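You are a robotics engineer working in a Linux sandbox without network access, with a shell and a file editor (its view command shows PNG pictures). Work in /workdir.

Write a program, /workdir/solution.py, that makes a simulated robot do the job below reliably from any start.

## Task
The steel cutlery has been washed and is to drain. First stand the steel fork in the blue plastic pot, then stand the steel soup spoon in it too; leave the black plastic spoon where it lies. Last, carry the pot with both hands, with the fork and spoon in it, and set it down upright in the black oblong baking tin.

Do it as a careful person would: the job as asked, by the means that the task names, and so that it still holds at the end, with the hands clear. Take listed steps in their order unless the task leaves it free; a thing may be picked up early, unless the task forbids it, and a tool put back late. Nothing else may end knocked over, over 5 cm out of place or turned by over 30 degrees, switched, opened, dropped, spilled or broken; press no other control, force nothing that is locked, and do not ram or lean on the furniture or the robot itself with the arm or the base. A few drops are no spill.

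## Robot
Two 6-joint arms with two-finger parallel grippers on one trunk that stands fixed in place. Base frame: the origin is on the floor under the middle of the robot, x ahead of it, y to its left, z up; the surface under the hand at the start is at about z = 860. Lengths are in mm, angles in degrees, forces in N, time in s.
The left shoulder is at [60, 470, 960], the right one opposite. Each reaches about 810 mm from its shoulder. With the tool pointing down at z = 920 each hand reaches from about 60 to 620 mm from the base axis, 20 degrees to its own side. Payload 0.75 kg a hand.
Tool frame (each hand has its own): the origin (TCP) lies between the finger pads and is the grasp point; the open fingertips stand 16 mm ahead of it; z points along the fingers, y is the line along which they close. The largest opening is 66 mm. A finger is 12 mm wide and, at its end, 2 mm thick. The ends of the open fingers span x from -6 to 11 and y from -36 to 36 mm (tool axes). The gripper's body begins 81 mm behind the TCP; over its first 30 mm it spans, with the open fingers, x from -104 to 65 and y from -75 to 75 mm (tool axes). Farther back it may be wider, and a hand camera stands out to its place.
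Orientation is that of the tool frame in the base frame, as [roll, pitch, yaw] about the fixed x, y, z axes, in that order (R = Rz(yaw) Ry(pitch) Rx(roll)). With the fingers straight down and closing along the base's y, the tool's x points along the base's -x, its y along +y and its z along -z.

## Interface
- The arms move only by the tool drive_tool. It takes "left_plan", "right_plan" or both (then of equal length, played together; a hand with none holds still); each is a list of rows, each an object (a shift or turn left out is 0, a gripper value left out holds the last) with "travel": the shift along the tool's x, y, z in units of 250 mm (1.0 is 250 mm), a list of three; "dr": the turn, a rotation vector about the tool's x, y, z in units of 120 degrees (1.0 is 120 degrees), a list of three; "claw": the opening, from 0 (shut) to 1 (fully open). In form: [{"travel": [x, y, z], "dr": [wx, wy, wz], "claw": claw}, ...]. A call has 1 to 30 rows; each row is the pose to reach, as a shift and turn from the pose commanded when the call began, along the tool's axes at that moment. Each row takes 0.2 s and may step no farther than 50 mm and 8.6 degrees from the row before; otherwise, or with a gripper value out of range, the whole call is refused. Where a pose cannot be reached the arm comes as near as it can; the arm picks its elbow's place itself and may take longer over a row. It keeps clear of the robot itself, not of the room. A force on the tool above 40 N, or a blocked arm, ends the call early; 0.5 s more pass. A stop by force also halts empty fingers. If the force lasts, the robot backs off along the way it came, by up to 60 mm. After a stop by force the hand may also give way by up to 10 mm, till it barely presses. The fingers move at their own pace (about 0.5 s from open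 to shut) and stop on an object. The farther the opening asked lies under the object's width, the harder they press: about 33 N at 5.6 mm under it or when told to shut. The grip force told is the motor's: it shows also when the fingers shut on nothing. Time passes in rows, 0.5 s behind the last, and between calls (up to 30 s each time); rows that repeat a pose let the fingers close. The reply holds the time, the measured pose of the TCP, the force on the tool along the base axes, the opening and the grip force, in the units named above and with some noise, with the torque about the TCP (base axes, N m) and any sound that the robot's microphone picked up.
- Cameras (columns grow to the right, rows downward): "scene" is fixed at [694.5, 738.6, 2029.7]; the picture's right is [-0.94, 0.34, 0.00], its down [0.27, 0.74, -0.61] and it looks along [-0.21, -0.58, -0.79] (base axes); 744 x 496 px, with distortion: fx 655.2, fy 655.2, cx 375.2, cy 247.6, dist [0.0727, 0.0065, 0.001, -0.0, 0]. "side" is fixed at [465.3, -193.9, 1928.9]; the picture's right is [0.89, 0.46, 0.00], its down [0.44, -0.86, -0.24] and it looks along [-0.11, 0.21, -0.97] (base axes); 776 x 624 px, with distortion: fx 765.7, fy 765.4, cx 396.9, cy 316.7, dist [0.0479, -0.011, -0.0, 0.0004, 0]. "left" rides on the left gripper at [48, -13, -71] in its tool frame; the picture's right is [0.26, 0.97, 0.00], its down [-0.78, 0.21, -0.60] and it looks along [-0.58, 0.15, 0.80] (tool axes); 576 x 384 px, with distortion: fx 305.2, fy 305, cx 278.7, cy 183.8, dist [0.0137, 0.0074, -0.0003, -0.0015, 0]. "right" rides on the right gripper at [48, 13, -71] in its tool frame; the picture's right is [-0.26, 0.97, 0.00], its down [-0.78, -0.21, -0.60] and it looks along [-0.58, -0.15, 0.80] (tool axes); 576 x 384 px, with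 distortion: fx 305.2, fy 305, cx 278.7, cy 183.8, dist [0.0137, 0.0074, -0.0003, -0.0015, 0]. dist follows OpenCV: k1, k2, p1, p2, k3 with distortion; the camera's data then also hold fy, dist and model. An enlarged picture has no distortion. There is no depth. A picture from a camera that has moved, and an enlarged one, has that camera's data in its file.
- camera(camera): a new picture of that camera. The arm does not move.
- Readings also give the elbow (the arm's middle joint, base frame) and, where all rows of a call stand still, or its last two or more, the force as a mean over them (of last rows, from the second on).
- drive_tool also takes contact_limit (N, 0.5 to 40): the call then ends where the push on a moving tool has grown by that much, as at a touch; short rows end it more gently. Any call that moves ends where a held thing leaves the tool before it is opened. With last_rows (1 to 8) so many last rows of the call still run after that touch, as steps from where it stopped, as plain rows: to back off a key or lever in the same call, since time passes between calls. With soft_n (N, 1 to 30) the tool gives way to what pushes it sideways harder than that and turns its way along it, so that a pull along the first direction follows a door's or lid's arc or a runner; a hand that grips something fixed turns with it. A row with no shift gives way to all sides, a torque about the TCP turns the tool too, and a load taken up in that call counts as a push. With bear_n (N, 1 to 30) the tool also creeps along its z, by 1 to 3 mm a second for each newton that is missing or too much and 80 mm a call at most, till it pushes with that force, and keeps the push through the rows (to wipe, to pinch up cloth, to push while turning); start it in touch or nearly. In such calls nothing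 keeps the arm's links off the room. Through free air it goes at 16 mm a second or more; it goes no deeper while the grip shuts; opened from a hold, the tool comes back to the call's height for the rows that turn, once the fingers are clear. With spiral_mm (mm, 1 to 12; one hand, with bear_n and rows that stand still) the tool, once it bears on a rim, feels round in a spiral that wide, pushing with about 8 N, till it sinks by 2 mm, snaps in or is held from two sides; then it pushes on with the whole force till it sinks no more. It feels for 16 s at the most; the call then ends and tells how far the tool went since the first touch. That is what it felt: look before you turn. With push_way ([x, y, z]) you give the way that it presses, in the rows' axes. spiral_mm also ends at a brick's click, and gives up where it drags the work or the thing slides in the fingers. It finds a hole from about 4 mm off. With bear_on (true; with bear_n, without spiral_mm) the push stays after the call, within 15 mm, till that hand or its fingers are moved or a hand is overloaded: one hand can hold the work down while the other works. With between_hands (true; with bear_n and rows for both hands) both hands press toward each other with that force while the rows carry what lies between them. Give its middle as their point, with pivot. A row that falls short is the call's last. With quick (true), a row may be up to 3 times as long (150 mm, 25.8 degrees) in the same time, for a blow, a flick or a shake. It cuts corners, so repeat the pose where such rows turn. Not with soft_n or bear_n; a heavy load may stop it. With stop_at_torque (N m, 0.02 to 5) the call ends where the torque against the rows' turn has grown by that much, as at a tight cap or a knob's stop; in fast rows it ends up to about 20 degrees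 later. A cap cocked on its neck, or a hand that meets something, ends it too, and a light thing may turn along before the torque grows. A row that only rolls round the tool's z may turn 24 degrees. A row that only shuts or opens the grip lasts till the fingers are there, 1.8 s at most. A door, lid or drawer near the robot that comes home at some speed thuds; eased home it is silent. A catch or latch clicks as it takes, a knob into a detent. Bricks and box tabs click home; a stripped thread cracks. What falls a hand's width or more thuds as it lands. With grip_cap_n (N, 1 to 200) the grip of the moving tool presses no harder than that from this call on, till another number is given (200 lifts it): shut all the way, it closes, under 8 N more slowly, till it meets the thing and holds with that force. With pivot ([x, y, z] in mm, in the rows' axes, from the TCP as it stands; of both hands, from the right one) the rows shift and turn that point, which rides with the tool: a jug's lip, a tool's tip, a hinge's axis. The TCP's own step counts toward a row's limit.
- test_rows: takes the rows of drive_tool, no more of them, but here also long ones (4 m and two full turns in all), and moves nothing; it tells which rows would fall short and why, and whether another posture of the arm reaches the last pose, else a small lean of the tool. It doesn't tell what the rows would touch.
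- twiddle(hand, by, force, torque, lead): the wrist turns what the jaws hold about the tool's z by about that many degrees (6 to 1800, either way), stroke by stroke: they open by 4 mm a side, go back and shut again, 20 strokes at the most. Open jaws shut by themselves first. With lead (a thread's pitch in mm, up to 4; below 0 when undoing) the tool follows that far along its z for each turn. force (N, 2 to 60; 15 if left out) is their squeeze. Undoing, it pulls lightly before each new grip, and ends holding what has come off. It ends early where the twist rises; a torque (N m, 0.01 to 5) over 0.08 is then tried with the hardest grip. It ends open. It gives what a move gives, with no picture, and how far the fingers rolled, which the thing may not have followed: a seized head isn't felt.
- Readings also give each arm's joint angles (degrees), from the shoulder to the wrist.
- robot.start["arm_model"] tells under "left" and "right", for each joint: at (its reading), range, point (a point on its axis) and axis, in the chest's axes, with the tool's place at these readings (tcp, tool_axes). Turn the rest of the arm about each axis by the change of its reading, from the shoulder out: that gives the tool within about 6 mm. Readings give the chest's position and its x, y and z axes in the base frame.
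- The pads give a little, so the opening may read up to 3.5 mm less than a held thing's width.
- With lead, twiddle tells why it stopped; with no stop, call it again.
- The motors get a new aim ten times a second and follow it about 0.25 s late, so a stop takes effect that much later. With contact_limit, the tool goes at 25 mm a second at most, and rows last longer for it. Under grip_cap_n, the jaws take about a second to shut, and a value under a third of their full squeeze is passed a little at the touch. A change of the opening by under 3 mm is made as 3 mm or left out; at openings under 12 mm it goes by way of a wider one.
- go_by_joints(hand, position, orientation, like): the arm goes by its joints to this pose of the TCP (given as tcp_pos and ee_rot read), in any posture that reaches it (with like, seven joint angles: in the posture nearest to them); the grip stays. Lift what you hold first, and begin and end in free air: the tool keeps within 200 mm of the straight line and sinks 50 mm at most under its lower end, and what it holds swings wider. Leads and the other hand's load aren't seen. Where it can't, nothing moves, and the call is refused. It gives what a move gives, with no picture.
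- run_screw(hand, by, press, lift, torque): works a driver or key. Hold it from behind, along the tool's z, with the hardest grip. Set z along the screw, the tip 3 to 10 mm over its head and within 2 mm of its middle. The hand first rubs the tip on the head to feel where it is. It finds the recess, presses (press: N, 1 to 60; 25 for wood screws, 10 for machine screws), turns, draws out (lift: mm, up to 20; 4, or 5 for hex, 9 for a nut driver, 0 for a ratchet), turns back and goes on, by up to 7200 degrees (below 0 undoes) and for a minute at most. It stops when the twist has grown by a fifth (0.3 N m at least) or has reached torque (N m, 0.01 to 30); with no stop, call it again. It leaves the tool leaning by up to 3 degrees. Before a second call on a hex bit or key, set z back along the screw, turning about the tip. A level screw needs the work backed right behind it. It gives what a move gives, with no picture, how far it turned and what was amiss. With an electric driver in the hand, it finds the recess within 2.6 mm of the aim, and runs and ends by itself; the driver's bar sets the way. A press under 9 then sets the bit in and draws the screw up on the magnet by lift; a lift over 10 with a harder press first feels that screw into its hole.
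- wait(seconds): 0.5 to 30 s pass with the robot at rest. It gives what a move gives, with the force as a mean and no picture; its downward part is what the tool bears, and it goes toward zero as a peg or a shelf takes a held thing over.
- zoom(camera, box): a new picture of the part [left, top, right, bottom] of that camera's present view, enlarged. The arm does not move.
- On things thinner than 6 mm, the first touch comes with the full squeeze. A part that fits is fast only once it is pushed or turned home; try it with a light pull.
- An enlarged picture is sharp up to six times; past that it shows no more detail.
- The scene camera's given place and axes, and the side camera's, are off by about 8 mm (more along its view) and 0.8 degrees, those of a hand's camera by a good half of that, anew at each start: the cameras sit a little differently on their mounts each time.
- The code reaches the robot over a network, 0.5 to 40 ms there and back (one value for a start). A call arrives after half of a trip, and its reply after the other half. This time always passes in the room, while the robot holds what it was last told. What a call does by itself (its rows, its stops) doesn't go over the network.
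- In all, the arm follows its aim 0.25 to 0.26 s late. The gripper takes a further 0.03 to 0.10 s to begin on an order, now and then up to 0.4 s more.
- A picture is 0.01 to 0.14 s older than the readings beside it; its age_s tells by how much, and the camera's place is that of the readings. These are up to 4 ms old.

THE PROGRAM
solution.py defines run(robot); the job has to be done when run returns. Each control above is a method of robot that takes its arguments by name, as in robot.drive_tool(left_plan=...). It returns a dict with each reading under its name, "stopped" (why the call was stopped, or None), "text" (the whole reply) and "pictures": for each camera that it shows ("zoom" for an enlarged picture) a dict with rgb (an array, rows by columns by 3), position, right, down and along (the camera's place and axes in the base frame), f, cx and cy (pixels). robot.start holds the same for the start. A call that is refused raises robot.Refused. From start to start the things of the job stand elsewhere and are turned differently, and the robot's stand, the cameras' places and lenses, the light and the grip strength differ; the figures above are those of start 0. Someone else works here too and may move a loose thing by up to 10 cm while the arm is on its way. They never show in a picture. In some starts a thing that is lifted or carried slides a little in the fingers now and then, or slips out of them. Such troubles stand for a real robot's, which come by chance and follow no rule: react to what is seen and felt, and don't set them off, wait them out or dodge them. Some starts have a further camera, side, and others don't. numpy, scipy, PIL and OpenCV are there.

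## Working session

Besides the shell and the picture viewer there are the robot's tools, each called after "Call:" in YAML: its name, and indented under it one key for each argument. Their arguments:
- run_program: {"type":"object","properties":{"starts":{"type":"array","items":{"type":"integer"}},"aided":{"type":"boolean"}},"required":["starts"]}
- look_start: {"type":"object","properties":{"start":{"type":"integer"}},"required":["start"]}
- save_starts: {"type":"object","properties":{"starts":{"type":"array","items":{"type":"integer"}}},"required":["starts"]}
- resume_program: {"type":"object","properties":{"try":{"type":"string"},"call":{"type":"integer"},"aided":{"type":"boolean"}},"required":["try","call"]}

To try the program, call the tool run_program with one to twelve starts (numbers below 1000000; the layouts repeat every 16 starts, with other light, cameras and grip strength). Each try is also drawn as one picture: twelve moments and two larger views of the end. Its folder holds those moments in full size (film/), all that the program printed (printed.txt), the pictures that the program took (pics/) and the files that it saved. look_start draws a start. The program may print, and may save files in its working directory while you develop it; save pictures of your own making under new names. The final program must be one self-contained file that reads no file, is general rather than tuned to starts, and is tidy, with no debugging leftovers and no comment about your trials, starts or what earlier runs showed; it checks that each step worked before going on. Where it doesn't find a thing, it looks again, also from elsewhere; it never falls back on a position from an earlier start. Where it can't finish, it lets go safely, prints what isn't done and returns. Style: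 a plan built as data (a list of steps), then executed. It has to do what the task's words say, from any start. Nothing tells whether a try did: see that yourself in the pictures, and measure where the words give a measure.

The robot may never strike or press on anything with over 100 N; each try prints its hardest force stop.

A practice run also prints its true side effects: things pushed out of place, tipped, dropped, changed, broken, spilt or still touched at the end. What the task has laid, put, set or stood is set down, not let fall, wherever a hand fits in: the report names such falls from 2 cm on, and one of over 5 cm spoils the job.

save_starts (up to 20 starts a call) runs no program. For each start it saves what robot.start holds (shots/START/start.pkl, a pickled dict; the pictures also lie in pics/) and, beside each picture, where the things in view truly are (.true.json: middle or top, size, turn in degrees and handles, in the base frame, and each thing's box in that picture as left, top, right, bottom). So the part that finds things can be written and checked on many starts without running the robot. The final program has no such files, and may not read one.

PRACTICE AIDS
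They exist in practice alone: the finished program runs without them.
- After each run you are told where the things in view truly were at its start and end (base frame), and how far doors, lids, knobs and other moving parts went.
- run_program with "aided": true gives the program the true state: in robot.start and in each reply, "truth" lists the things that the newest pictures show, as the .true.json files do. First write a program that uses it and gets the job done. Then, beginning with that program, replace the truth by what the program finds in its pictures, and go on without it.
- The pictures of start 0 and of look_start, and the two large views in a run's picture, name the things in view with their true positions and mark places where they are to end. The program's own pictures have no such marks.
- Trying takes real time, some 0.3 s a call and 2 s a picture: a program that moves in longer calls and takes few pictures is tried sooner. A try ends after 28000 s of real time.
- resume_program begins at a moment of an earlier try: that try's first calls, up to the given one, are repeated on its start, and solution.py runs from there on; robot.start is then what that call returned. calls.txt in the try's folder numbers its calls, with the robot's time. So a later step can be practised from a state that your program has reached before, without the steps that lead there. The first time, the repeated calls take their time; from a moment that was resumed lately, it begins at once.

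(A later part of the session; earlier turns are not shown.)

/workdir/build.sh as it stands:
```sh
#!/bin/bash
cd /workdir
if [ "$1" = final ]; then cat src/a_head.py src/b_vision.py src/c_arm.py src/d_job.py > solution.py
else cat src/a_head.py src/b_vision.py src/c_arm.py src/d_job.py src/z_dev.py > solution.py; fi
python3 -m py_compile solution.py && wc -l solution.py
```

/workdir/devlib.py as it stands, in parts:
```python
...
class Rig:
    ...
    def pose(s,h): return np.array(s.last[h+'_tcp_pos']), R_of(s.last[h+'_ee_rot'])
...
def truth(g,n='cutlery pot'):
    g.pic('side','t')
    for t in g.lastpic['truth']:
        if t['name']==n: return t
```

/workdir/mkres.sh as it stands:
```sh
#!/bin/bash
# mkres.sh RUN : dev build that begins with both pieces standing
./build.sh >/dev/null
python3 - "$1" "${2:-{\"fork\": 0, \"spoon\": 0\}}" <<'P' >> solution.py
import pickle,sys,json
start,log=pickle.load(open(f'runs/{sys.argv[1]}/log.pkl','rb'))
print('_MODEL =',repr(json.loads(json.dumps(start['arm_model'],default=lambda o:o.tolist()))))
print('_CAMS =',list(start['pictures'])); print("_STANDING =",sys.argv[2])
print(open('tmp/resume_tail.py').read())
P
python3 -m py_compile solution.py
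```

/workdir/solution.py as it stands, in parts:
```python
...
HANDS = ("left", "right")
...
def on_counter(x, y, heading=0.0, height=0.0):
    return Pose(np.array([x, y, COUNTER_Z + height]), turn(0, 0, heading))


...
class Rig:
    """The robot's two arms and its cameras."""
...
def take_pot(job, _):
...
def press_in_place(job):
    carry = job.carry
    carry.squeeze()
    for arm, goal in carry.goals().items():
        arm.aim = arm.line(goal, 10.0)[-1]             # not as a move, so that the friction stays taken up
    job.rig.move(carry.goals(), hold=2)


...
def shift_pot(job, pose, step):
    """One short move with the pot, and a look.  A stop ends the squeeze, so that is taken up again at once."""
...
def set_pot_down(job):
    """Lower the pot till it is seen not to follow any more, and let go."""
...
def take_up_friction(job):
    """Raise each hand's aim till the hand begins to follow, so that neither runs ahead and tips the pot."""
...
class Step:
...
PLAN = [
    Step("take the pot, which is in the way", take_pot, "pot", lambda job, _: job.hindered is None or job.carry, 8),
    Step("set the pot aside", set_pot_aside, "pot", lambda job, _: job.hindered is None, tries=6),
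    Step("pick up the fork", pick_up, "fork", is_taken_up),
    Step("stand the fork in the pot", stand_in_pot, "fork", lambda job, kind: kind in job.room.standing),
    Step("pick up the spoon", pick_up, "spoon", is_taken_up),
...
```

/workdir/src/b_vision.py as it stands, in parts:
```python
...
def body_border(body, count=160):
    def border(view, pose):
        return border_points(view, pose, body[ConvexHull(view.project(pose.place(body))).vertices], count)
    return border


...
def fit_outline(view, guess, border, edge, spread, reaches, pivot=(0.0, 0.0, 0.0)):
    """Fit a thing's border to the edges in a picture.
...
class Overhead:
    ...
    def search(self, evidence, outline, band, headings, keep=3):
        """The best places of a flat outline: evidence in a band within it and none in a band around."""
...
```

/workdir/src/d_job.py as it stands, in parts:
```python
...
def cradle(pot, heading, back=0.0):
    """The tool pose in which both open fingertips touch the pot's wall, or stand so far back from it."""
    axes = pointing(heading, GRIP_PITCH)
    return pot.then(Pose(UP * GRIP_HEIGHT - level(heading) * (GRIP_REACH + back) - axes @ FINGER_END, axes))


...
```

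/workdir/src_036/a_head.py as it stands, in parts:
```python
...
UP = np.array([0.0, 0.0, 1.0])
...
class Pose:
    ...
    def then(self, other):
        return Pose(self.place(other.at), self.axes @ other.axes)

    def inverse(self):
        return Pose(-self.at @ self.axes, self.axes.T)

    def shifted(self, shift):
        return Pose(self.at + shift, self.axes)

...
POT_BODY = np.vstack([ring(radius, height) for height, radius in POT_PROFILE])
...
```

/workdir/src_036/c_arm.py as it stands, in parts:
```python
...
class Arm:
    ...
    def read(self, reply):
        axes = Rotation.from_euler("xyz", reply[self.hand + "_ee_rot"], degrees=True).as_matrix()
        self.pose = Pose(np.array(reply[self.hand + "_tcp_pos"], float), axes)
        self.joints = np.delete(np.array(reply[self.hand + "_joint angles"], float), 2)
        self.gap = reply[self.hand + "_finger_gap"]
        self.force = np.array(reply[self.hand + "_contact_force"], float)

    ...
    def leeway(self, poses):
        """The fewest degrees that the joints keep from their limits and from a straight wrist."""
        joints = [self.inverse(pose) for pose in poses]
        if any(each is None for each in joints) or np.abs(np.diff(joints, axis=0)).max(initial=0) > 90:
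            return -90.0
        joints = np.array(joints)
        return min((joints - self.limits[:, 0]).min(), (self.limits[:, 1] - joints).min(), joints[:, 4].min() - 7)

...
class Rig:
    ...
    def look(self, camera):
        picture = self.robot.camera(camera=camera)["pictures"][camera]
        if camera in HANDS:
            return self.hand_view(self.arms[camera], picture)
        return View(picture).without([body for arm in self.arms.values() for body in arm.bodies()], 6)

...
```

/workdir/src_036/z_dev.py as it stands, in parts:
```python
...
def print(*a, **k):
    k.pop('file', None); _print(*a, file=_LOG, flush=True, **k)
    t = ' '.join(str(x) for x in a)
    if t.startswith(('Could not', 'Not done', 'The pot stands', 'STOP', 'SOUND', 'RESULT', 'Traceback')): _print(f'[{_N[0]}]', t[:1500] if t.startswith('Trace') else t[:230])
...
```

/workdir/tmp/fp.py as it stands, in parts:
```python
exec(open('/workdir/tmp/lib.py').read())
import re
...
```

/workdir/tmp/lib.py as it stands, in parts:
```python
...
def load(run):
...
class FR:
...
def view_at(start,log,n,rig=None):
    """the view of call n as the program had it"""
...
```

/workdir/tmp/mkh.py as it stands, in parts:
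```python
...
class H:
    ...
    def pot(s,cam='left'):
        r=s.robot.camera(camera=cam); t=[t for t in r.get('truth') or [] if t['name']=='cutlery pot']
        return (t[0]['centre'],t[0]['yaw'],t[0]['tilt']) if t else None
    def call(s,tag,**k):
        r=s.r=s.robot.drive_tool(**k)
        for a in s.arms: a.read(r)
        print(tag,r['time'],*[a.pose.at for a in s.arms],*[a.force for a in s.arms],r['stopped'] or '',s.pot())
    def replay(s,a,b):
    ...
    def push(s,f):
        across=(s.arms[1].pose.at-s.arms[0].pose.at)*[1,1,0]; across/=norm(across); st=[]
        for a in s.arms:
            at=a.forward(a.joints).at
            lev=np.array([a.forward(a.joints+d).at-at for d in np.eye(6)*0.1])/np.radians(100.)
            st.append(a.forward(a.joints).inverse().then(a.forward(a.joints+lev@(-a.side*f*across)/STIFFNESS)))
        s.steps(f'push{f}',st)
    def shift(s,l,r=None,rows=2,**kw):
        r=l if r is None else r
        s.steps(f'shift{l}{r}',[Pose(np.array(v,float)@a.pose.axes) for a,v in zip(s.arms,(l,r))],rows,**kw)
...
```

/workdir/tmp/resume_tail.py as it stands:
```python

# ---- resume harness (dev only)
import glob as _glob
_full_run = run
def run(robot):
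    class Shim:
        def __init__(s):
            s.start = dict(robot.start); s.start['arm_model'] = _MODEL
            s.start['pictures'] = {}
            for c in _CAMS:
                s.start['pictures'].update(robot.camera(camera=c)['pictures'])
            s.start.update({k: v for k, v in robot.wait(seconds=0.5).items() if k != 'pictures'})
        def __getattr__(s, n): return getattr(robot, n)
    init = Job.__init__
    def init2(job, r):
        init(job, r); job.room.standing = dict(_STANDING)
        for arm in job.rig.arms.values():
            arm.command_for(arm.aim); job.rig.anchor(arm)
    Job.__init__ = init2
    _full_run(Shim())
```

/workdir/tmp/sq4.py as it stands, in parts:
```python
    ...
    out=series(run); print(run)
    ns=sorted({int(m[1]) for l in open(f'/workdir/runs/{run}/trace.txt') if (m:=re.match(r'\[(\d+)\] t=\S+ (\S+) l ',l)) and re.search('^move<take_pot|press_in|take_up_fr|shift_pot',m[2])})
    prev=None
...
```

```bash
cd /workdir && sed -i "s/\*\[a.force for a in s.arms\],r\['stopped'\]/*[r[a.hand+'_gripper_force'] for a in s.arms],*[r[a.hand+'_finger_gap'] for a in s.arms],r['stopped']/" tmp/mkh.py && cat > tmp/b.py <<'P'
print(h.pot())
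for i in range(3):
    robot.wait(seconds=3); print(h.pot())
h.push(4)
for i in range(6):
    h.shift([0,0,4],rows=1)
for i in range(3):
    h.shift([0,0,-8],rows=1)
P
python3 tmp/mkh.py 037_start42 315 tmp/b.py > solution.py
```

```text
(no output)
```

Call:
resume_program:
  try: "037_start42"
  call: 315
  aided: true

```text
start 42: the program ran to its end; ended at 431 s after 28 calls; force stops 0; side effects: cutlery pot is still touched; fork does not stay where it was left; spoon does not stay where it was left; picture: runs/039_start42/film.png
truly, at the start (base frame, mm): fork middle [303.0, 180.0, 863.0], turned -90.0 degrees; cutlery pot middle [386.0, 129.0, 918.0], turned -17.0 degrees; soup spoon middle [427.0, -106.0, 863.0], turned 92.0 degrees; pie tin middle [605.0, 119.0, 877.0], turned -90.0 degrees; salad spoon middle [333.0, 350.0, 863.0], turned -90.0 degrees; drinking bottle cap middle [600.0, 510.0, 1077.0], turned -90.0 degrees
truly, at the end (base frame, mm): fork middle [402.0, 145.0, 997.0], turned -152.0 degrees; cutlery pot middle [386.0, 126.0, 975.0], turned -11.0 degrees; soup spoon middle [406.0, 131.0, 1000.0], turned -139.0 degrees; pie tin middle [605.0, 119.0, 877.0], turned -90.0 degrees; salad spoon middle [333.0, 350.0, 863.0], turned -90.0 degrees; drinking bottle middle [600.0, 510.0, 977.0], turned -90.0 degrees; drinking bottle cap middle [600.0, 510.0, 1077.0], turned -90.0 degrees
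([383.0, 129.0, 961.0], -11.0, 1)
([384.0, 128.0, 963.0], -11.0, 1)
([382.0, 130.0, 959.0], -11.0, 5)
([383.0, 129.0, 960.0], -11.0, 4)
push4 424.4 [374.6 170.9 995.8] [374.2  83.  984.4] 0.5 1.5 65.9 65.9  ([384.0, 130.0, 960.0], -11.0, 4)
shift[0, 0, 4][0, 0, 4] 425.2 [373.8 170.9 996.1] [373.1  82.9 984.3] 0.1 1.8 65.9 65.9  ([383.0, 130.0, 960.0], -11.0, 5)
shift[0, 0, 4][0, 0, 4] 426.1 [372.7 170.4 999.2] [372.5  82.3 988.8] 0.3 1.2 65.9 65.9  ([382.0, 129.0, 964.0], -12.0, 4)
shift[0, 0, 4][0, 0, 4] 426.8 [ 372.5  170.6 1004.7] [372.7  82.8 990.4] 1.0 0.8 65.9 65.9  ([381.0, 130.0, 968.0], -11.0, 7)
shift[0, 0, 4][0, 0, 4] 427.6 [ 372.5  170.3 1008.2] [372.5  82.5 993.5] 0.2 0.8 65.9 65.9  ([381.0, 130.0, 971.0], -11.0, 7)
shift[0, 0, 4][0, 0, 4] 428.3 [ 372.2  170.5 1013.1] [372.5  82.9 997.4] 0.3 2.2 65.9 65.9  ([381.0, 131.0, 976.0], -11.0, 8)
shift[0, 0, 4][0, 0, 4] 429.2 [ 371.9  169.7 1018. ] [ 372.4   82.3 1001.6] 0.3 1.5 65.9 65.9  ([381.0, 131.0, 980.0], -11.0, 9)
shift[0, 0, -8][0, 0, -8] 429.9 [ 374.5  169.4 1021.1] [ 375.2   82.3 1004.9] 0.4 1.9 65.9 65.9  ([384.0, 130.0, 984.0], -11.0, 8)
shift[0, 0, -8][0, 0, -8] 430.7 [ 374.2  170.5 1016. ] [ 374.7   82.5 1004.8] 0.2 1.8 65.9 65.9  ([384.0, 129.0, 981.0], -11.0, 4)
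shift[0, 0, -8][0, 0, -8] 431.4 [ 374.7  170.6 1005.4] [ 374.6   83.  1006.3] 0.4 2.5 65.9 65.9  ([386.0, 126.0, 975.0], -11.0, 7)
```

```bash
cd /workdir && cat > tmp/b.py <<'P'
for i in range(30):
    r=robot.camera(camera='left'); t=[t for t in r.get('truth') or [] if t['name']=='cutlery pot'][0]; p=r['pictures']['left']
    print(r.get('time'),t['centre'],t['yaw'],t['tilt'],r.get('left_tcp_pos'),r.get('right_tcp_pos'),r.get('left_ee_rot'),r.get('right_ee_rot'),r.get('right_gripper_force'),r.get('right_finger_gap'))
    time.sleep(0.06)
P
python3 tmp/mkh.py 037_start42 315 tmp/b.py > solution.py
```

```text
(no output)
```

Call:
resume_program:
  try: "037_start42"
  call: 315
  aided: true

```text
start 42: the program ran to its end; ended at 415 s after 31 calls; force stops 0; side effects: cutlery pot is still touched; picture: runs/040_start42/film.png
truly, at the start (base frame, mm): fork middle [303.0, 180.0, 863.0], turned -90.0 degrees; cutlery pot middle [386.0, 129.0, 918.0], turned -17.0 degrees; soup spoon middle [427.0, -106.0, 863.0], turned 92.0 degrees; pie tin middle [605.0, 119.0, 877.0], turned -90.0 degrees; salad spoon middle [333.0, 350.0, 863.0], turned -90.0 degrees; drinking bottle cap middle [600.0, 510.0, 1077.0], turned -90.0 degrees
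truly, at the end (base frame, mm): fork middle [399.0, 145.0, 987.0], turned -162.0 degrees; cutlery pot middle [384.0, 129.0, 963.0], turned -11.0 degrees; soup spoon middle [404.0, 131.0, 988.0], turned -147.0 degrees; pie tin middle [605.0, 119.0, 877.0], turned -90.0 degrees; salad spoon middle [333.0, 350.0, 863.0], turned -90.0 degrees; drinking bottle middle [600.0, 510.0, 977.0], turned -90.0 degrees; drinking bottle cap middle [600.0, 510.0, 1077.0], turned -90.0 degrees
None [383.0, 129.0, 961.0] -11.0 1 None None None None None None
None [383.0, 129.0, 961.0] -11.0 1 None None None None None None
None [383.0, 129.0, 961.0] -11.0 1 None None None None None None
None [383.0, 129.0, 962.0] -11.0 1 None None None None None None
None [383.0, 129.0, 962.0] -11.0 1 None None None None None None
None [383.0, 129.0, 962.0] -11.0 1 None None None None None None
None [383.0, 129.0, 962.0] -11.0 1 None None None None None None
None [383.0, 129.0, 962.0] -11.0 1 None None None None None None
None [383.0, 129.0, 962.0] -11.0 1 None None None None None None
None [383.0, 129.0, 962.0] -11.0 1 None None None None None None
None [383.0, 129.0, 962.0] -11.0 1 None None None None None None
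None [383.0, 129.0, 962.0] -11.0 1 None None None None None None
None [383.0, 129.0, 962.0] -11.0 1 None None None None None None
None [383.0, 129.0, 962.0] -11.0 1 None None None None None None
None [384.0, 129.0, 962.0] -11.0 1 None None None None None None
None [384.0, 129.0, 962.0] -11.0 1 None None None None None None
None [384.0, 129.0, 962.0] -11.0 1 None None None None None None
None [384.0, 129.0, 962.0] -11.0 1 None None None None None None
None [384.0, 129.0, 962.0] -11.0 1 None None None None None None
None [384.0, 129.0, 962.0] -11.0 1 None None None None None None
None [384.0, 129.0, 962.0] -11.0 1 None None None None None None
None [384.0, 129.0, 962.0] -11.0 1 None None None None None None
None [384.0, 129.0, 962.0] -11.0 1 None None None None None None
None [384.0, 129.0, 962.0] -11.0 1 None None None None None None
None [384.0, 129.0, 962.0] -11.0 1 None None None None None None
None [384.0, 129.0, 962.0] -11.0 1 None None None None None None
None [384.0, 129.0, 962.0] -11.0 1 None None None None None None
None [384.0, 129.0, 963.0] -11.0 1 None None None None None None
None [384.0, 129.0, 963.0] -11.0 1 None None None None None None
None [384.0, 129.0, 963.0] -11.0 1 None None None None None None
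```

```bash
cd /workdir && cat > tmp/exp_tail.py <<'P'

# ---- hold experiment (dev only)
def _true_pot(job):
    return job.rig.robot.truth.get('cutlery pot')
def _experiment(job, _):
    global GRIP_HEIGHT, GRIP_PITCH, SQUEEZE, HARDEST_SQUEEZE, _HEAD
    home = None
    for GRIP_HEIGHT, GRIP_PITCH, SQUEEZE, _HEAD in _VARIANTS:
        HARDEST_SQUEEZE = SQUEEZE; tag = f'RESULT h{GRIP_HEIGHT} p{GRIP_PITCH} F{SQUEEZE}'
        try:
            for i in range(3):
                try: take_pot(job, _); break
                except Setback as e: print('Could not take', e)
            c = job.carry; c.force = SQUEEZE; press_in_place(job); home = home or c.origin
            tag += f' {list(c.headings.values())} yaw{_true_pot(job)[1]:.0f}:'
            z0 = np.mean([a.pose.at[2] for a in c.headings]) - 918.0; tilts = []; gs = []
            take_up_friction(job)
            for dx, h in ((0, 7), (0, 16), (0, 28), (0, 42), (25, 42), (50, 42), (25, 42), (0, 42), (0, 30), (0, 20)):
                shift_pot(job, on_counter(home.at[0] + dx, c.origin.at[1], 0, h), 5.0)
                t = _true_pot(job); slid = np.mean([a.pose.at[2] for a in c.headings]) - t[0][2] - z0
                tag += f' {slid:.0f}/{t[2]}'; gs.append([job.rig.robot.last_g[h] for h in HANDS])
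                if slid + GRIP_HEIGHT > 106 or slid > 25 or t[2] > 16: break
            print(tag, 'g', np.mean(gs, 0))
            set_pot_down(job)
        except Setback as e:
            print(tag, 'EXC', e)
            if job.carry: set_pot_down(job)
    job.pot_in_tin = True
_choose = choose_headings
def choose_headings(rig, pot, spots):
    return dict(zip(rig.arms.values(), _HEAD)) if _HEAD else _choose(rig, pot, spots)
_send3 = Rig.send
def _send4(self, *a):
    _send3(self, *a); self.robot.last_g = {h: self.robot.last[h + '_gripper_force'] for h in HANDS}
Rig.send = _send4
PLAN[6:] = [Step('experiment', _experiment, 'pot', lambda job, _: job.pot_in_tin, 1)]
P
cat > mkexp.sh <<'P'
#!/bin/bash
# mkexp.sh RUN|- 'variants'
if [ "$1" = "-" ]; then ./build.sh >/dev/null; else ./mkres.sh $1; fi
echo "_VARIANTS = $2" >> solution.py; cat tmp/exp_tail.py >> solution.py; python3 -m py_compile solution.py
P
chmod +x mkexp.sh; grep -n -B1 '== take the pot in both' runs/037_start42/trace.txt | head -2; ./mkexp.sh 037_start42 '[(70,67,9.5,None),(70,67,13,None),(85,72,9.5,None),(85,72,13,None),(70,80,9.5,None),(55,67,9.5,None),(70,67,9.5,(-80,100)),(70,67,6.5,None),(85,88,9.5,None),(70,67,9.5,(-90,70))]'
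```

```text
152-   [123] new_over_rim  [] -> 3671.95
153:== take the pot in both hands
```

Call:
resume_program:
  try: "037_start42"
  call: 125
  aided: true

```text
start 42: the program ran to its end; ended at 1216 s after 885 calls; force stops 0; side effects: none; picture: runs/041_start42/film.png
truly, at the start (base frame, mm): fork middle [303.0, 180.0, 863.0], turned -90.0 degrees; cutlery pot middle [386.0, 129.0, 918.0], turned -17.0 degrees; soup spoon middle [427.0, -106.0, 863.0], turned 92.0 degrees; pie tin middle [605.0, 119.0, 877.0], turned -90.0 degrees; salad spoon middle [333.0, 350.0, 863.0], turned -90.0 degrees; drinking bottle cap middle [600.0, 510.0, 1077.0], turned -90.0 degrees
truly, at the end (base frame, mm): fork middle [399.0, 138.0, 942.0], turned -147.0 degrees; cutlery pot middle [387.0, 119.0, 918.0], turned 3.0 degrees; soup spoon middle [406.0, 126.0, 943.0], turned -135.0 degrees; pie tin middle [605.0, 119.0, 877.0], turned -90.0 degrees; salad spoon middle [333.0, 350.0, 863.0], turned -90.0 degrees
truly, parts that move: cutlery drawer slides from 0 (shut) to 351 (open) mm: 0 at the start, 0 to 0 on the way, 0 at the end; utensil drawer slides from 0 (shut) to 351 (open) mm: 0 at the start, 0 to 0 on the way, 0 at the end
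[45] RESULT h70 p67 F9.5 [-70, 80] yaw-17: 7/3 15/4 14/6 37/1 g [0.1 1.4]
[115] RESULT h70 p67 F13 [-70, 80] yaw-17: -2/12 -2/9 -1/10 1/13 2/10 2/5 0/17 g [0.3 1.7]
[208] RESULT h85 p72 F9.5 [-80, 70] yaw-13: 0/2 0/2 0/4 0/3 1/1 2/1 1/0 1/2 0/5 0/5 g [0.4 1.8]
[301] RESULT h85 p72 F13 [-70, 80] yaw-11: -2/1 -2/2 -2/2 -1/2 -1/8 -0/8 -0/7 -1/7 -1/7 -2/8 g [0.4 1.5]
[394] RESULT h70 p80 F9.5 [-90, 70] yaw-9: 1/0 1/1 0/0 1/1 1/1 0/1 1/0 0/0 0/2 1/2 g [0.3 1.8]
[487] RESULT h55 p67 F9.5 [-70, 80] yaw-9: 1/1 1/2 2/1 1/2 3/7 3/1 2/5 2/1 5/6 6/6 g [0.4 1.7]
[577] RESULT h70 p67 F9.5 [-80, 100] yaw-7: 0/8 0/5 1/1 1/3 1/9 2/0 1/7 1/1 1/10 0/6 g [0.3 1.9]
[667] RESULT h70 p67 F6.5 [-70, 80] yaw-7: 1/0 1/3 2/2 1/3 2/4 3/3 2/2 3/1 6/3 6/4 g [0.4 1.5]
[758] RESULT h85 p88 F9.5 [-70, 80] yaw-5: 0/0 -0/1 0/1 0/1 -0/2 0/2 1/1 0/1 0/1 -0/1 g [0.4 1.7]
[849] RESULT h70 p67 F9.5 [-90, 70] yaw0: 1/1 1/5 1/9 1/4 2/8 2/7 1/2 1/4 0/7 -1/6 g [0.5 1.9]
[880] The pot stands in the tin with the fork and the spoon in it.
```

```bash
cd /workdir && python3 - <<'P'
p='tmp/exp_tail.py'; s=open(p).read()
s=s.replace("""        try:
            for i in range(3):""","""        try:
            if isinstance(_HEAD, (int, float)):
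                job.rig.look('scene'); k = _HEAD + _true_pot(job)[1] - _YAW0; tag += f' k{_HEAD}'
                _HEAD = (round(_BASE[0] + k), round(_BASE[1] + k))
            for i in range(3):""")
s=s.replace("((0, 7), (0, 16), (0, 28), (0, 42), (25, 42), (50, 42), (25, 42), (0, 42), (0, 30), (0, 20))","((0, 7), (0, 16), (0, 28), (0, 42), (25, 42), (0, 30), (0, 18))")
s=s.replace("print(tag, 'g', np.mean(gs, 0))","print(tag, f'yaw{_true_pot(job)[1]:.0f}')")
s+="_YAW0, _BASE = -17, (-70, 80)\n"
open(p,'w').write(s)
P
./mkexp.sh 037_start42 '[(75,84,9.5,0),(88,80,9.5,0),(80,76,9.5,0),(85,72,9.5,0),(70,67,9.5,0),(60,67,9.5,0),(75,84,9.5,0),(88,80,9.5,0),(80,76,9.5,0),(85,72,9.5,0),(70,67,9.5,0),(60,67,9.5,0)]'
```

```text
(no output)
```

Call:
resume_program:
  try: "037_start42"
  call: 125
  aided: true

```text
start 42: the program ran to its end; ended at 863 s after 537 calls; force stops 0; side effects: cutlery pot is still touched; picture: runs/042_start42/film.png
truly, at the start (base frame, mm): fork middle [303.0, 180.0, 863.0], turned -90.0 degrees; cutlery pot middle [386.0, 129.0, 918.0], turned -17.0 degrees; soup spoon middle [427.0, -106.0, 863.0], turned 92.0 degrees; pie tin middle [605.0, 119.0, 877.0], turned -90.0 degrees; salad spoon middle [333.0, 350.0, 863.0], turned -90.0 degrees; drinking bottle cap middle [600.0, 510.0, 1077.0], turned -90.0 degrees
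truly, at the end (base frame, mm): fork middle [399.0, 146.0, 968.0], turned -146.0 degrees; cutlery pot middle [386.0, 124.0, 945.0], turned 9.0 degrees; soup spoon middle [408.0, 134.0, 967.0], turned -136.0 degrees; pie tin middle [605.0, 119.0, 877.0], turned -90.0 degrees; salad spoon middle [333.0, 350.0, 863.0], turned -90.0 degrees; drinking bottle middle [600.0, 510.0, 977.0], turned -90.0 degrees; drinking bottle cap middle [600.0, 510.0, 1077.0], turned -90.0 degrees
truly, parts that move: cutlery drawer slides from 0 (shut) to 351 (open) mm: 0 at the start, 0 to 0 on the way, 0 at the end; utensil drawer slides from 0 (shut) to 351 (open) mm: 0 at the start, 0 to 0 on the way, 0 at the end
[53] RESULT h75 p84 F9.5 k0 [-70, 80] yaw-17: 1/2 0/3 1/3 0/3 1/2 1/1 1/2 yaw-17
[135] RESULT h88 p80 F9.5 k0 [-71, 79] yaw-18: 4/11 4/12 4/12 3/12 4/12 4/11 4/9 yaw-17
[215] RESULT h80 p76 F9.5 k0 [-71, 79] yaw-18: 1/6 1/4 2/4 2/4 3/6 2/5 3/6 yaw-15
[294] RESULT h85 p72 F9.5 k0 [-68, 82] yaw-15: 0/4 -0/3 0/2 1/1 2/3 1/4 1/6 yaw-11
[373] RESULT h70 p67 F9.5 k0 [-64, 86] yaw-11: 0/2 1/3 1/3 1/2 2/3 1/4 1/8 yaw-2
[453] RESULT h60 p67 F9.5 k0 [-54, 96] yaw-1: 1/5 0/6 0/5 1/3 4/4 4/6 4/6 yaw7
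[526] RESULT h75 p84 F9.5 k0 [-45, 105] yaw8: -0/8 -1/8 0/8 EXC the left hand cannot reach that far
[528] Could not experiment: the left hand cannot reach that far.
[530] Could not put the pot back: the left hand cannot reach that far.
[532] Could not set the pot down: the left hand cannot reach that far.
[532] Not done: experiment.
```

```bash
cd /workdir && python3 - <<'P'
p='tmp/exp_tail.py'; s=open(p).read()
a=s.index("            if isinstance(_HEAD"); b=s.index("            for i in range(3):")
s=s[:a]+s[b:]
s=s.replace("tag = f'RESULT h","tag = f'TRIAL h")
a=s.index("def choose_headings"); b=s.index("_send3 =")
s=s[:a]+'''_rng = np.random.default_rng()
def choose_headings(rig, pot, spots):
    base = _choose(rig, pot, spots)
    for _ in range(20):
        k = int(_rng.integers(-16, 17)); h = {a: x + k for a, x in base.items()}
        if all(a.leeway([cradle(pot, x, 70).shifted(110 * UP), cradle(pot, x, 70), cradle(pot, x), cradle(pot, x).shifted([25, 0, 55])]) > 7 for a, x in h.items()): return h
    return base
'''+s[b:]
s=s.replace("in _VARIANTS:","in [v for _ in range(2) for v in _rng.permutation(np.array(_VARIANTS, object))]:")
open(p,'w').write(s)
P
./mkexp.sh - '[(70,67,9.5,0),(85,72,9.5,0),(80,76,9.5,0),(75,84,9.5,0),(88,80,9.5,0)]'; cat > tmp/trials.py <<'P'
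import sys,re,glob,numpy as np,collections
D=collections.defaultdict(list)
for f in sorted(x for a in sys.argv[1:] for x in glob.glob(f'/workdir/runs/{a}*/trace.txt')):
    for l in open(f):
        m=re.match(r'TRIAL (h\S+ p\S+ F\S+)(.*)',l)
        if m:
            v=np.array(re.findall(r'(-?\d+)/(\d+)',m[2]),float)
            if not len(v) or 'EXC' in l or v[:,0].max()>7 or v[:,1].max()>12: print(f.split('/')[-2],l.strip()[6:150])
            if len(v): D[m[1]].append((v[:,0].max(),v[:,1].max(),v[:,1].mean()))
for k,v in sorted(D.items()):
    v=np.array(v); print(k,len(v),'slid mean %.1f p90 %.1f max %.0f'%(v[:,0].mean(),np.percentile(v[:,0],90),v[:,0].max()),'maxtilt mean %.1f p90 %.1f max %.0f'%(v[:,1].mean(),np.percentile(v[:,1],90),v[:,1].max()),'meantilt %.1f'%v[:,2].mean())
P
```

```text
(no output)
```

Call:
run_program:
  starts: [42,47,48,50,7,33,41,45,52,35]
  aided: true

```text
start 42: the program ran to its end; ended at 1228 s after 942 calls; force stops 0; side effects: none; picture: runs/043_start42/film.png
truly, at the start (base frame, mm): fork middle [303.0, 180.0, 863.0], turned -90.0 degrees; cutlery pot middle [386.0, 129.0, 918.0], turned -17.0 degrees; soup spoon middle [427.0, -106.0, 863.0], turned 92.0 degrees; pie tin middle [605.0, 119.0, 877.0], turned -90.0 degrees; salad spoon middle [333.0, 350.0, 863.0], turned -90.0 degrees; drinking bottle cap middle [600.0, 510.0, 1077.0], turned -90.0 degrees
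truly, at the end (base frame, mm): fork middle [403.0, 145.0, 941.0], turned -162.0 degrees; cutlery pot middle [387.0, 130.0, 918.0], turned 0.0 degrees; soup spoon middle [401.0, 140.0, 944.0], turned -127.0 degrees; pie tin middle [605.0, 119.0, 877.0], turned -90.0 degrees; salad spoon middle [333.0, 350.0, 863.0], turned -90.0 degrees
[942] The pot stands in the tin with the fork and the spoon in it.

start 47: the program ran to its end; ended at 1197 s after 910 calls; force stops 0; side effects: none; picture: runs/043_start47/film.png
truly, at the start (base frame, mm): fork middle [289.0, 191.0, 863.0], turned -169.0 degrees; cutlery pot middle [386.0, -48.0, 918.0], turned -153.0 degrees; soup spoon middle [244.0, 46.0, 863.0], turned 77.0 degrees; pie tin middle [611.0, -80.0, 877.0], turned -95.0 degrees; salad spoon middle [347.0, 350.0, 863.0], turned -90.0 degrees
truly, at the end (base frame, mm): fork middle [409.0, -45.0, 942.0], turned 159.0 degrees; cutlery pot middle [386.0, -50.0, 918.0], turned -155.0 degrees; soup spoon middle [403.0, -45.0, 943.0], turned -176.0 degrees; pie tin middle [611.0, -80.0, 877.0], turned -95.0 degrees; salad spoon middle [347.0, 350.0, 863.0], turned -90.0 degrees
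truly, parts that move: cutlery drawer slides from 0 (shut) to 351 (open) mm: 0 at the start, 0 to 0 on the way, 0 at the end; utensil drawer slides from 0 (shut) to 351 (open) mm: 0 at the start, 0 to 0 on the way, 0 at the end
[910] The pot stands in the tin with the fork and the spoon in it.

start 48: the program ran to its end; ended at 1253 s after 869 calls; force stops 0; side effects: none; picture: runs/043_start48/film.png
truly, at the start (base frame, mm): fork middle [294.0, 180.0, 863.0], turned -90.0 degrees; cutlery pot middle [372.0, 57.0, 918.0], turned -92.0 degrees; soup spoon middle [368.0, -143.0, 863.0], turned -97.0 degrees; pie tin middle [631.0, 47.0, 877.0], turned 99.0 degrees; salad spoon middle [324.0, 350.0, 863.0], turned -90.0 degrees
truly, at the end (base frame, mm): fork middle [393.0, 46.0, 942.0], turned 138.0 degrees; cutlery pot middle [372.0, 53.0, 918.0], turned -109.0 degrees; soup spoon middle [390.0, 60.0, 941.0], turned -172.0 degrees; pie tin middle [631.0, 47.0, 877.0], turned 99.0 degrees; salad spoon middle [324.0, 350.0, 863.0], turned -90.0 degrees
truly, parts that move: cutlery drawer slides from 0 (shut) to 351 (open) mm: 0 at the start, 0 to 0 on the way, 0 at the end
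[869] The pot stands in the tin with the fork and the spoon in it.

start 50: the program ran to its end; ended at 1219 s after 922 calls; force stops 0; side effects: none; picture: runs/043_start50/film.png
truly, at the start (base frame, mm): fork middle [279.0, 187.0, 863.0], turned -89.0 degrees; cutlery pot middle [376.0, 50.0, 918.0], turned -90.0 degrees; soup spoon middle [276.0, -53.0, 862.0], turned 15.0 degrees; pie tin middle [610.0, 13.0, 877.0], turned 0.0 degrees; salad spoon middle [346.0, 350.0, 863.0], turned -90.0 degrees
truly, at the end (base frame, mm): fork middle [397.0, 63.0, 942.0], turned 176.0 degrees; cutlery pot middle [376.0, 52.0, 918.0], turned -102.0 degrees; soup spoon middle [390.0, 65.0, 942.0], turned -155.0 degrees; pie tin middle [610.0, 13.0, 877.0], turned 0.0 degrees; salad spoon middle [346.0, 350.0, 863.0], turned -90.0 degrees
truly, parts that move: cutlery drawer slides from 0 (shut) to 351 (open) mm: 0 at the start, 0 to 0 on the way, 0 at the end; utensil drawer slides from 0 (shut) to 351 (open) mm: 0 at the start, 0 to 0 on the way, 0 at the end
[922] The pot stands in the tin with the fork and the spoon in it.

start 7: the program ran to its end; ended at 1267 s after 921 calls; force stops 0; side effects: none; picture: runs/043_start7/film.png
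truly, at the start (base frame, mm): fork middle [281.0, 168.0, 863.0], turned -171.0 degrees; cutlery pot middle [353.0, 50.0, 918.0], turned -90.0 degrees; soup spoon middle [319.0, -172.0, 863.0], turned -15.0 degrees; pie tin middle [596.0, 170.0, 877.0], turned -67.0 degrees; salad spoon middle [323.0, 350.0, 863.0], turned -90.0 degrees
truly, at the end (base frame, mm): fork middle [375.0, 50.0, 941.0], turned 148.0 degrees; cutlery pot middle [354.0, 54.0, 918.0], turned -102.0 degrees; soup spoon middle [368.0, 39.0, 943.0], turned 160.0 degrees; pie tin middle [596.0, 170.0, 877.0], turned -67.0 degrees; salad spoon middle [323.0, 350.0, 863.0], turned -90.0 degrees
truly, parts that move: utensil drawer slides from 0 (shut) to 351 (open) mm: 0 at the start, 0 to 0 on the way, 0 at the end; cutlery drawer slides from 0 (shut) to 351 (open) mm: 0 at the start, 0 to 0 on the way, 0 at the end; towel drawer slides from 0 (shut) to 351 (open) mm: 0 at the start, 0 to 0 on the way, 0 at the end
[921] The pot stands in the tin with the fork and the spoon in it.

start 33: the simulator could not run this start; take another

start 41: the program ran to its end; ended at 1289 s after 981 calls; force stops 0; side effects: none; picture: runs/043_start41/film.png
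truly, at the start (base frame, mm): fork middle [294.0, 180.0, 863.0], turned -90.0 degrees; cutlery pot middle [387.0, 103.0, 918.0], turned 108.0 degrees; soup spoon middle [369.0, -168.0, 863.0], turned -95.0 degrees; pie tin middle [594.0, 80.0, 877.0], turned -90.0 degrees; salad spoon middle [324.0, 350.0, 863.0], turned -90.0 degrees
truly, at the end (base frame, mm): fork middle [409.0, 111.0, 942.0], turned 174.0 degrees; cutlery pot middle [388.0, 104.0, 918.0], turned 107.0 degrees; soup spoon middle [400.0, 119.0, 941.0], turned -139.0 degrees; pie tin middle [594.0, 80.0, 877.0], turned -90.0 degrees; salad spoon middle [324.0, 350.0, 863.0], turned -90.0 degrees
truly, parts that move: cutlery drawer slides from 0 (shut) to 351 (open) mm: 0 at the start, 0 to 0 on the way, 0 at the end; utensil drawer slides from 0 (shut) to 351 (open) mm: 0 at the start, 0 to 0 on the way, 0 at the end
[22] Could not pick up the fork: the fork is no longer under the hand.
[55] STOP time: 68.7 | left_tcp_pos: [289.7, 330.1, 946.3] | left_ee_rot: [-180.0, 9.9, 88.2] | left_contact_force: [1.7, -0.5, -1.8] | left_wrist_torque: [-0.12, -0.25, 0.06] | left_finger_gap: 0.0 | left_gripper_force: 25.6 | left_jo
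[55] Could not pick up the fork: stopped in row 8 (left hand): the held thing left the tool; the commanded pose is now the measured one.
[56] Could not stand the fork in the pot: the fork is not in the hand.
[981] The pot stands in the tin with the fork and the spoon in it.

start 45: the program ran to its end; ended at 1258 s after 919 calls; force stops 0; side effects: none; picture: runs/043_start45/film.png
truly, at the start (base frame, mm): fork middle [290.0, 156.0, 863.0], turned 10.0 degrees; cutlery pot middle [353.0, 50.0, 918.0], turned -90.0 degrees; soup spoon middle [291.0, -184.0, 863.0], turned -104.0 degrees; pie tin middle [603.0, 39.0, 877.0], turned 86.0 degrees; salad spoon middle [323.0, 350.0, 863.0], turned -90.0 degrees
truly, at the end (base frame, mm): fork middle [374.0, 66.0, 943.0], turned -179.0 degrees; cutlery pot middle [353.0, 53.0, 918.0], turned -94.0 degrees; soup spoon middle [365.0, 70.0, 942.0], turned -144.0 degrees; pie tin middle [603.0, 39.0, 877.0], turned 86.0 degrees; salad spoon middle [323.0, 350.0, 863.0], turned -90.0 degrees
truly, parts that move: utensil drawer slides from 0 (shut) to 351 (open) mm: 0 at the start, 0 to 0 on the way, 0 at the end; cutlery drawer slides from 0 (shut) to 351 (open) mm: 0 at the start, 0 to 0 on the way, 0 at the end
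[919] The pot stands in the tin with the fork and the spoon in it.

start 52: the program did not end by itself; ended at 917 s after 726 calls; force stops 0; side effects: none; picture: runs/043_start52/film.png
truly, at the start (base frame, mm): fork middle [304.0, 112.0, 863.0], turned -4.0 degrees; cutlery pot middle [356.0, 0.0, 918.0], turned -90.0 degrees; soup spoon middle [311.0, -199.0, 863.0], turned -2.0 degrees; pie tin middle [554.0, -65.0, 877.0], turned -95.0 degrees; salad spoon middle [326.0, 300.0, 863.0], turned -90.0 degrees
truly, at the end (base frame, mm): fork middle [374.0, 2.0, 944.0], turned 165.0 degrees; cutlery pot middle [356.0, 1.0, 918.0], turned -85.0 degrees; soup spoon middle [373.0, -1.0, 943.0], turned -167.0 degrees; pie tin middle [554.0, -65.0, 877.0], turned -95.0 degrees; salad spoon middle [326.0, 300.0, 863.0], turned -90.0 degrees
truly, parts that move: utensil drawer slides from 0 (shut) to 351 (open) mm: 0 at the start, 0 to 0 on the way, 0 at the end; cutlery drawer slides from 0 (shut) to 351 (open) mm: 0 at the start, 0 to 0 on the way, 0 at the end
[33] STOP time: 49.3 | left_tcp_pos: [240.4, 109.0, 1041.9] | left_ee_rot: [-179.8, 10.0, 174.1] | left_contact_force: [1.9, -2.9, 0.9] | left_wrist_torque: [0.1, 0.13, 0.0] | left_finger_gap: 0.0 | left_gripper_force: 16.2 | left_join
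[33] Could not stand the fork in the pot: stopped in row 6 (left hand): the held thing left the tool; the commanded pose is now the measured one.
[34] Could not stand the fork in the pot: the fork is not in the hand.

start 35: the program ran to its end; ended at 1337 s after 934 calls; force stops 0; side effects: none; picture: runs/043_start35/film.png
truly, at the start (base frame, mm): fork middle [309.0, 127.0, 863.0], turned 104.0 degrees; cutlery pot middle [302.0, -37.0, 918.0], turned -100.0 degrees; soup spoon middle [366.0, -187.0, 863.0], turned -35.0 degrees; pie tin middle [646.0, -33.0, 877.0], turned 78.0 degrees; salad spoon middle [380.0, 300.0, 863.0], turned -90.0 degrees
truly, at the end (base frame, mm): fork middle [322.0, -40.0, 941.0], turned 173.0 degrees; cutlery pot middle [303.0, -31.0, 918.0], turned -117.0 degrees; soup spoon middle [323.0, -27.0, 943.0], turned 160.0 degrees; pie tin middle [646.0, -33.0, 877.0], turned 78.0 degrees; salad spoon middle [380.0, 300.0, 863.0], turned -90.0 degrees
truly, parts that move: utensil drawer slides from 0 (shut) to 351 (open) mm: 0 at the start, 0 to 0 on the way, 0 at the end
[107] Could not stand the spoon in the pot: the pot is not under the hand.
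[116] Could not stand the spoon in the pot: the pot is not under the hand.
[934] The pot stands in the tin with the fork and the spoon in it.
```

```bash
cd /workdir; python3 tmp/trials.py 043; tail -3 runs/043_start52/trace.txt | cut -c1-200; tail -2 runs/043_start52/printed.txt | cut -c1-200; ls runs/043_start33; free -g | head -2
```

```text
043_start42 h70 p67 F9.5 [-72, 78] yaw-16: -0/5 0/4 14/4 16/2 21/7 20/8 20/12 yaw-15
043_start48 h85 p72 F9.5 [-78, 72] yaw-91: 12/1 13/3 EXC the pot is no longer between the hands
043_start48 h85 p72 F9.5 [-78, 72] yaw-89: 8/3 15/1 EXC the pot is no longer between the hands
043_start50 h75 p84 F9.5 [-81, 79] yaw-90: 2/7 4/11 5/12 4/12 4/12 4/12 5/13 yaw-89
043_start7 h70 p67 F9.5 [-80, 70] yaw-92: -3/10 -2/5 -1/3 9/1 13/3 13/4 12/3 yaw-96
043_start7 h88 p80 F9.5 [-85, 75] yaw-98: 3/11 3/12 3/12 4/13 4/14 4/14 4/15 yaw-99
h70 p67 F9.5 18 slid mean 3.2 p90 8.1 max 21 maxtilt mean 4.7 p90 8.6 max 12 meantilt 2.6
h75 p84 F9.5 17 slid mean 1.8 p90 4.4 max 5 maxtilt mean 5.1 p90 11.4 max 13 meantilt 3.6
h80 p76 F9.5 18 slid mean 1.3 p90 2.0 max 4 maxtilt mean 3.9 p90 8.3 max 12 meantilt 2.1
h85 p72 F9.5 19 slid mean 2.8 p90 5.8 max 15 maxtilt mean 4.7 p90 7.2 max 8 meantilt 2.5
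h88 p80 F9.5 19 slid mean 1.9 p90 4.0 max 5 maxtilt mean 6.3 p90 11.2 max 15 meantilt 4.2
   [724] best_of pot_near 0.53/0.93 0.53/0.93 0.53/0.93 [] -> <[353.3   6.  856.6] h-0 t2.8>
[725] t=915.0 drive<move<settle l n=5 p=[360.6  67.2 938.8] d=[ 0.1 -0.5  0.1] dR=[ 0.1 -0.1 -0.2] F=[-8.2, 7.1, 4.6] gap=65.9 g=0.0
[725] t=915.0 drive<move<settle r n=5 p=[349.3 -55.1 936. ] d=[-0.3  0.3 -0.3] dR=[-0.2 -0.1  0. ] F=[-9.0, -9.0, 4.9] gap=65.9 g=0.0
[33] Could not stand the fork in the pot: stopped in row 6 (left hand): the held thing left the tool; the commanded pose is now the measured one.
[34] Could not stand the fork in the pot: the fork is not in the hand.
pics
printed.txt
solution.py
trace.txt
               total        used        free      shared  buff/cache   available
Mem:               3           0           3           0           0           3
```

```bash
cd /workdir && cat > tmp/tl.py <<'P'
exec(open('/workdir/tmp/lib.py').read())
import re
for run in sys.argv[1:]:
    start,log=load(run); T=open(f'runs/{run}/trace.txt').read(); T=T[T.index('== take the pot in both'):]
    ns=[int(n) for n in re.findall(r'\[(\d+)\] best_of (?:pot_near|pot_in_cradle)',T)][:6]
    o={'left':'','right':''}; rig=Rig(FR(start))
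    for n in ns:
        v,_=view_at(start,log,n,rig); h=log[n][1]['camera']; arm=rig.arms[h]
        m=re.search(rf'\[{n}\] best_of .*-> <\[(.*?)\]',T)
        if not m: continue
        g=Pose(np.array(m[1].split(),float))
        f=fit_outline(v,g,body_border(POT_BODY),pot_edge,(8,8,8,10,10,.01),(9,5,3,2,1.5,1.5),(0,0,70))
        t=f.pose.inverse().then(arm.pose); 
        o[h]+=f" ({np.degrees(np.arcsin(t.axes[2,2]-0))-np.degrees(np.arcsin(arm.pose.axes[2,2])):+.1f},{np.degrees(np.arcsin(t.axes[2,1])):+.1f} s{f.support:.2f})"
    print(run,'L',o['left'],'R',o['right'])
P
python3 tmp/tl.py 029_start{42,47,48,50,33,35,37,38,41,45,46,52} 037_start7
```

```text
029_start42 L  (-5.0,-0.3 s0.80) (-5.4,-0.3 s0.89) (-4.3,-0.0 s0.79) R  (+0.9,+3.6 s0.96) (+1.3,+3.2 s0.83) (+0.2,+3.8 s0.89)
029_start47 L  (-2.6,-4.3 s0.95) (-2.6,-3.6 s0.86) (-3.4,-3.0 s0.82) R  (-3.9,-0.9 s0.95) (-3.3,-2.4 s0.85) (-3.7,-2.3 s0.89)
029_start48 L  (-4.4,-0.3 s0.93) (-4.8,+0.3 s0.86) (-4.7,+0.9 s0.91) R  (-2.9,+1.7 s0.89) (-4.2,+0.4 s0.88) (-4.1,+0.4 s0.87)
029_start50 L  (-0.7,-1.6 s0.87) (-1.3,-2.5 s0.73) (-1.6,-3.3 s0.84) R  (-1.6,-1.6 s0.95) (-2.6,-1.0 s0.89) (-3.0,-1.0 s0.83)
029_start33 L  (-3.1,+3.0 s0.85) (-2.7,+3.3 s0.91) (-2.3,+3.1 s0.84) R  (-3.2,+2.9 s0.96) (+0.3,+5.1 s0.78) (+1.1,+5.0 s0.78)
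029_start35 L  (-3.5,-7.3 s0.88) (-1.4,-7.7 s0.88) (-1.2,-8.2 s0.80) R  (-1.2,+2.1 s0.87) (-0.6,+1.0 s0.95) (-0.7,+0.9 s0.97)
029_start37 L  (-4.1,+1.7 s0.91) (-4.6,+0.8 s0.86) (-4.5,+0.9 s0.86) R  (-2.4,+2.0 s0.92) (-2.9,+2.3 s0.87) (-3.1,+2.2 s0.93)
029_start38 L  (-3.3,+2.8 s0.89) (-3.4,+2.7 s0.83) (-2.6,+2.3 s0.81) R  (-2.1,-3.0 s0.97) (-2.5,-3.2 s0.92) (-2.6,-2.7 s0.95)
029_start41 L  (-3.6,-1.0 s0.81) (-3.6,+0.3 s0.83) (-3.1,+0.6 s0.90) R  (-0.8,+4.5 s0.85) (-2.1,+2.4 s0.89) (-1.4,+3.1 s0.79)
029_start45 L  (-4.6,-0.8 s0.88) (-3.9,-0.6 s0.88) (-4.1,-0.4 s0.91) R  (-0.1,-2.3 s0.99) (+0.1,-1.4 s0.90) (+0.1,-1.9 s0.89)
029_start46 L  (-2.9,+1.0 s0.88) (-3.9,+0.6 s0.93) (-3.4,+0.8 s0.91) R  (+0.9,-0.3 s0.94) (+0.1,-0.1 s0.78) (-0.3,-0.1 s0.82)
029_start52 L  (-3.3,-5.1 s0.81) (-2.9,-1.7 s0.86) (-3.1,-2.1 s0.86) R  (-2.4,+2.5 s0.87) (-1.5,+2.3 s0.88) (-1.5,+1.9 s0.90)
037_start7 L  (+0.6,+3.7 s0.89) (-4.3,+1.3 s0.85) (-4.0,+2.0 s0.86) R  (+3.4,+7.6 s0.89) (+1.0,+9.1 s0.75) (+0.2,+9.4 s0.75)
```

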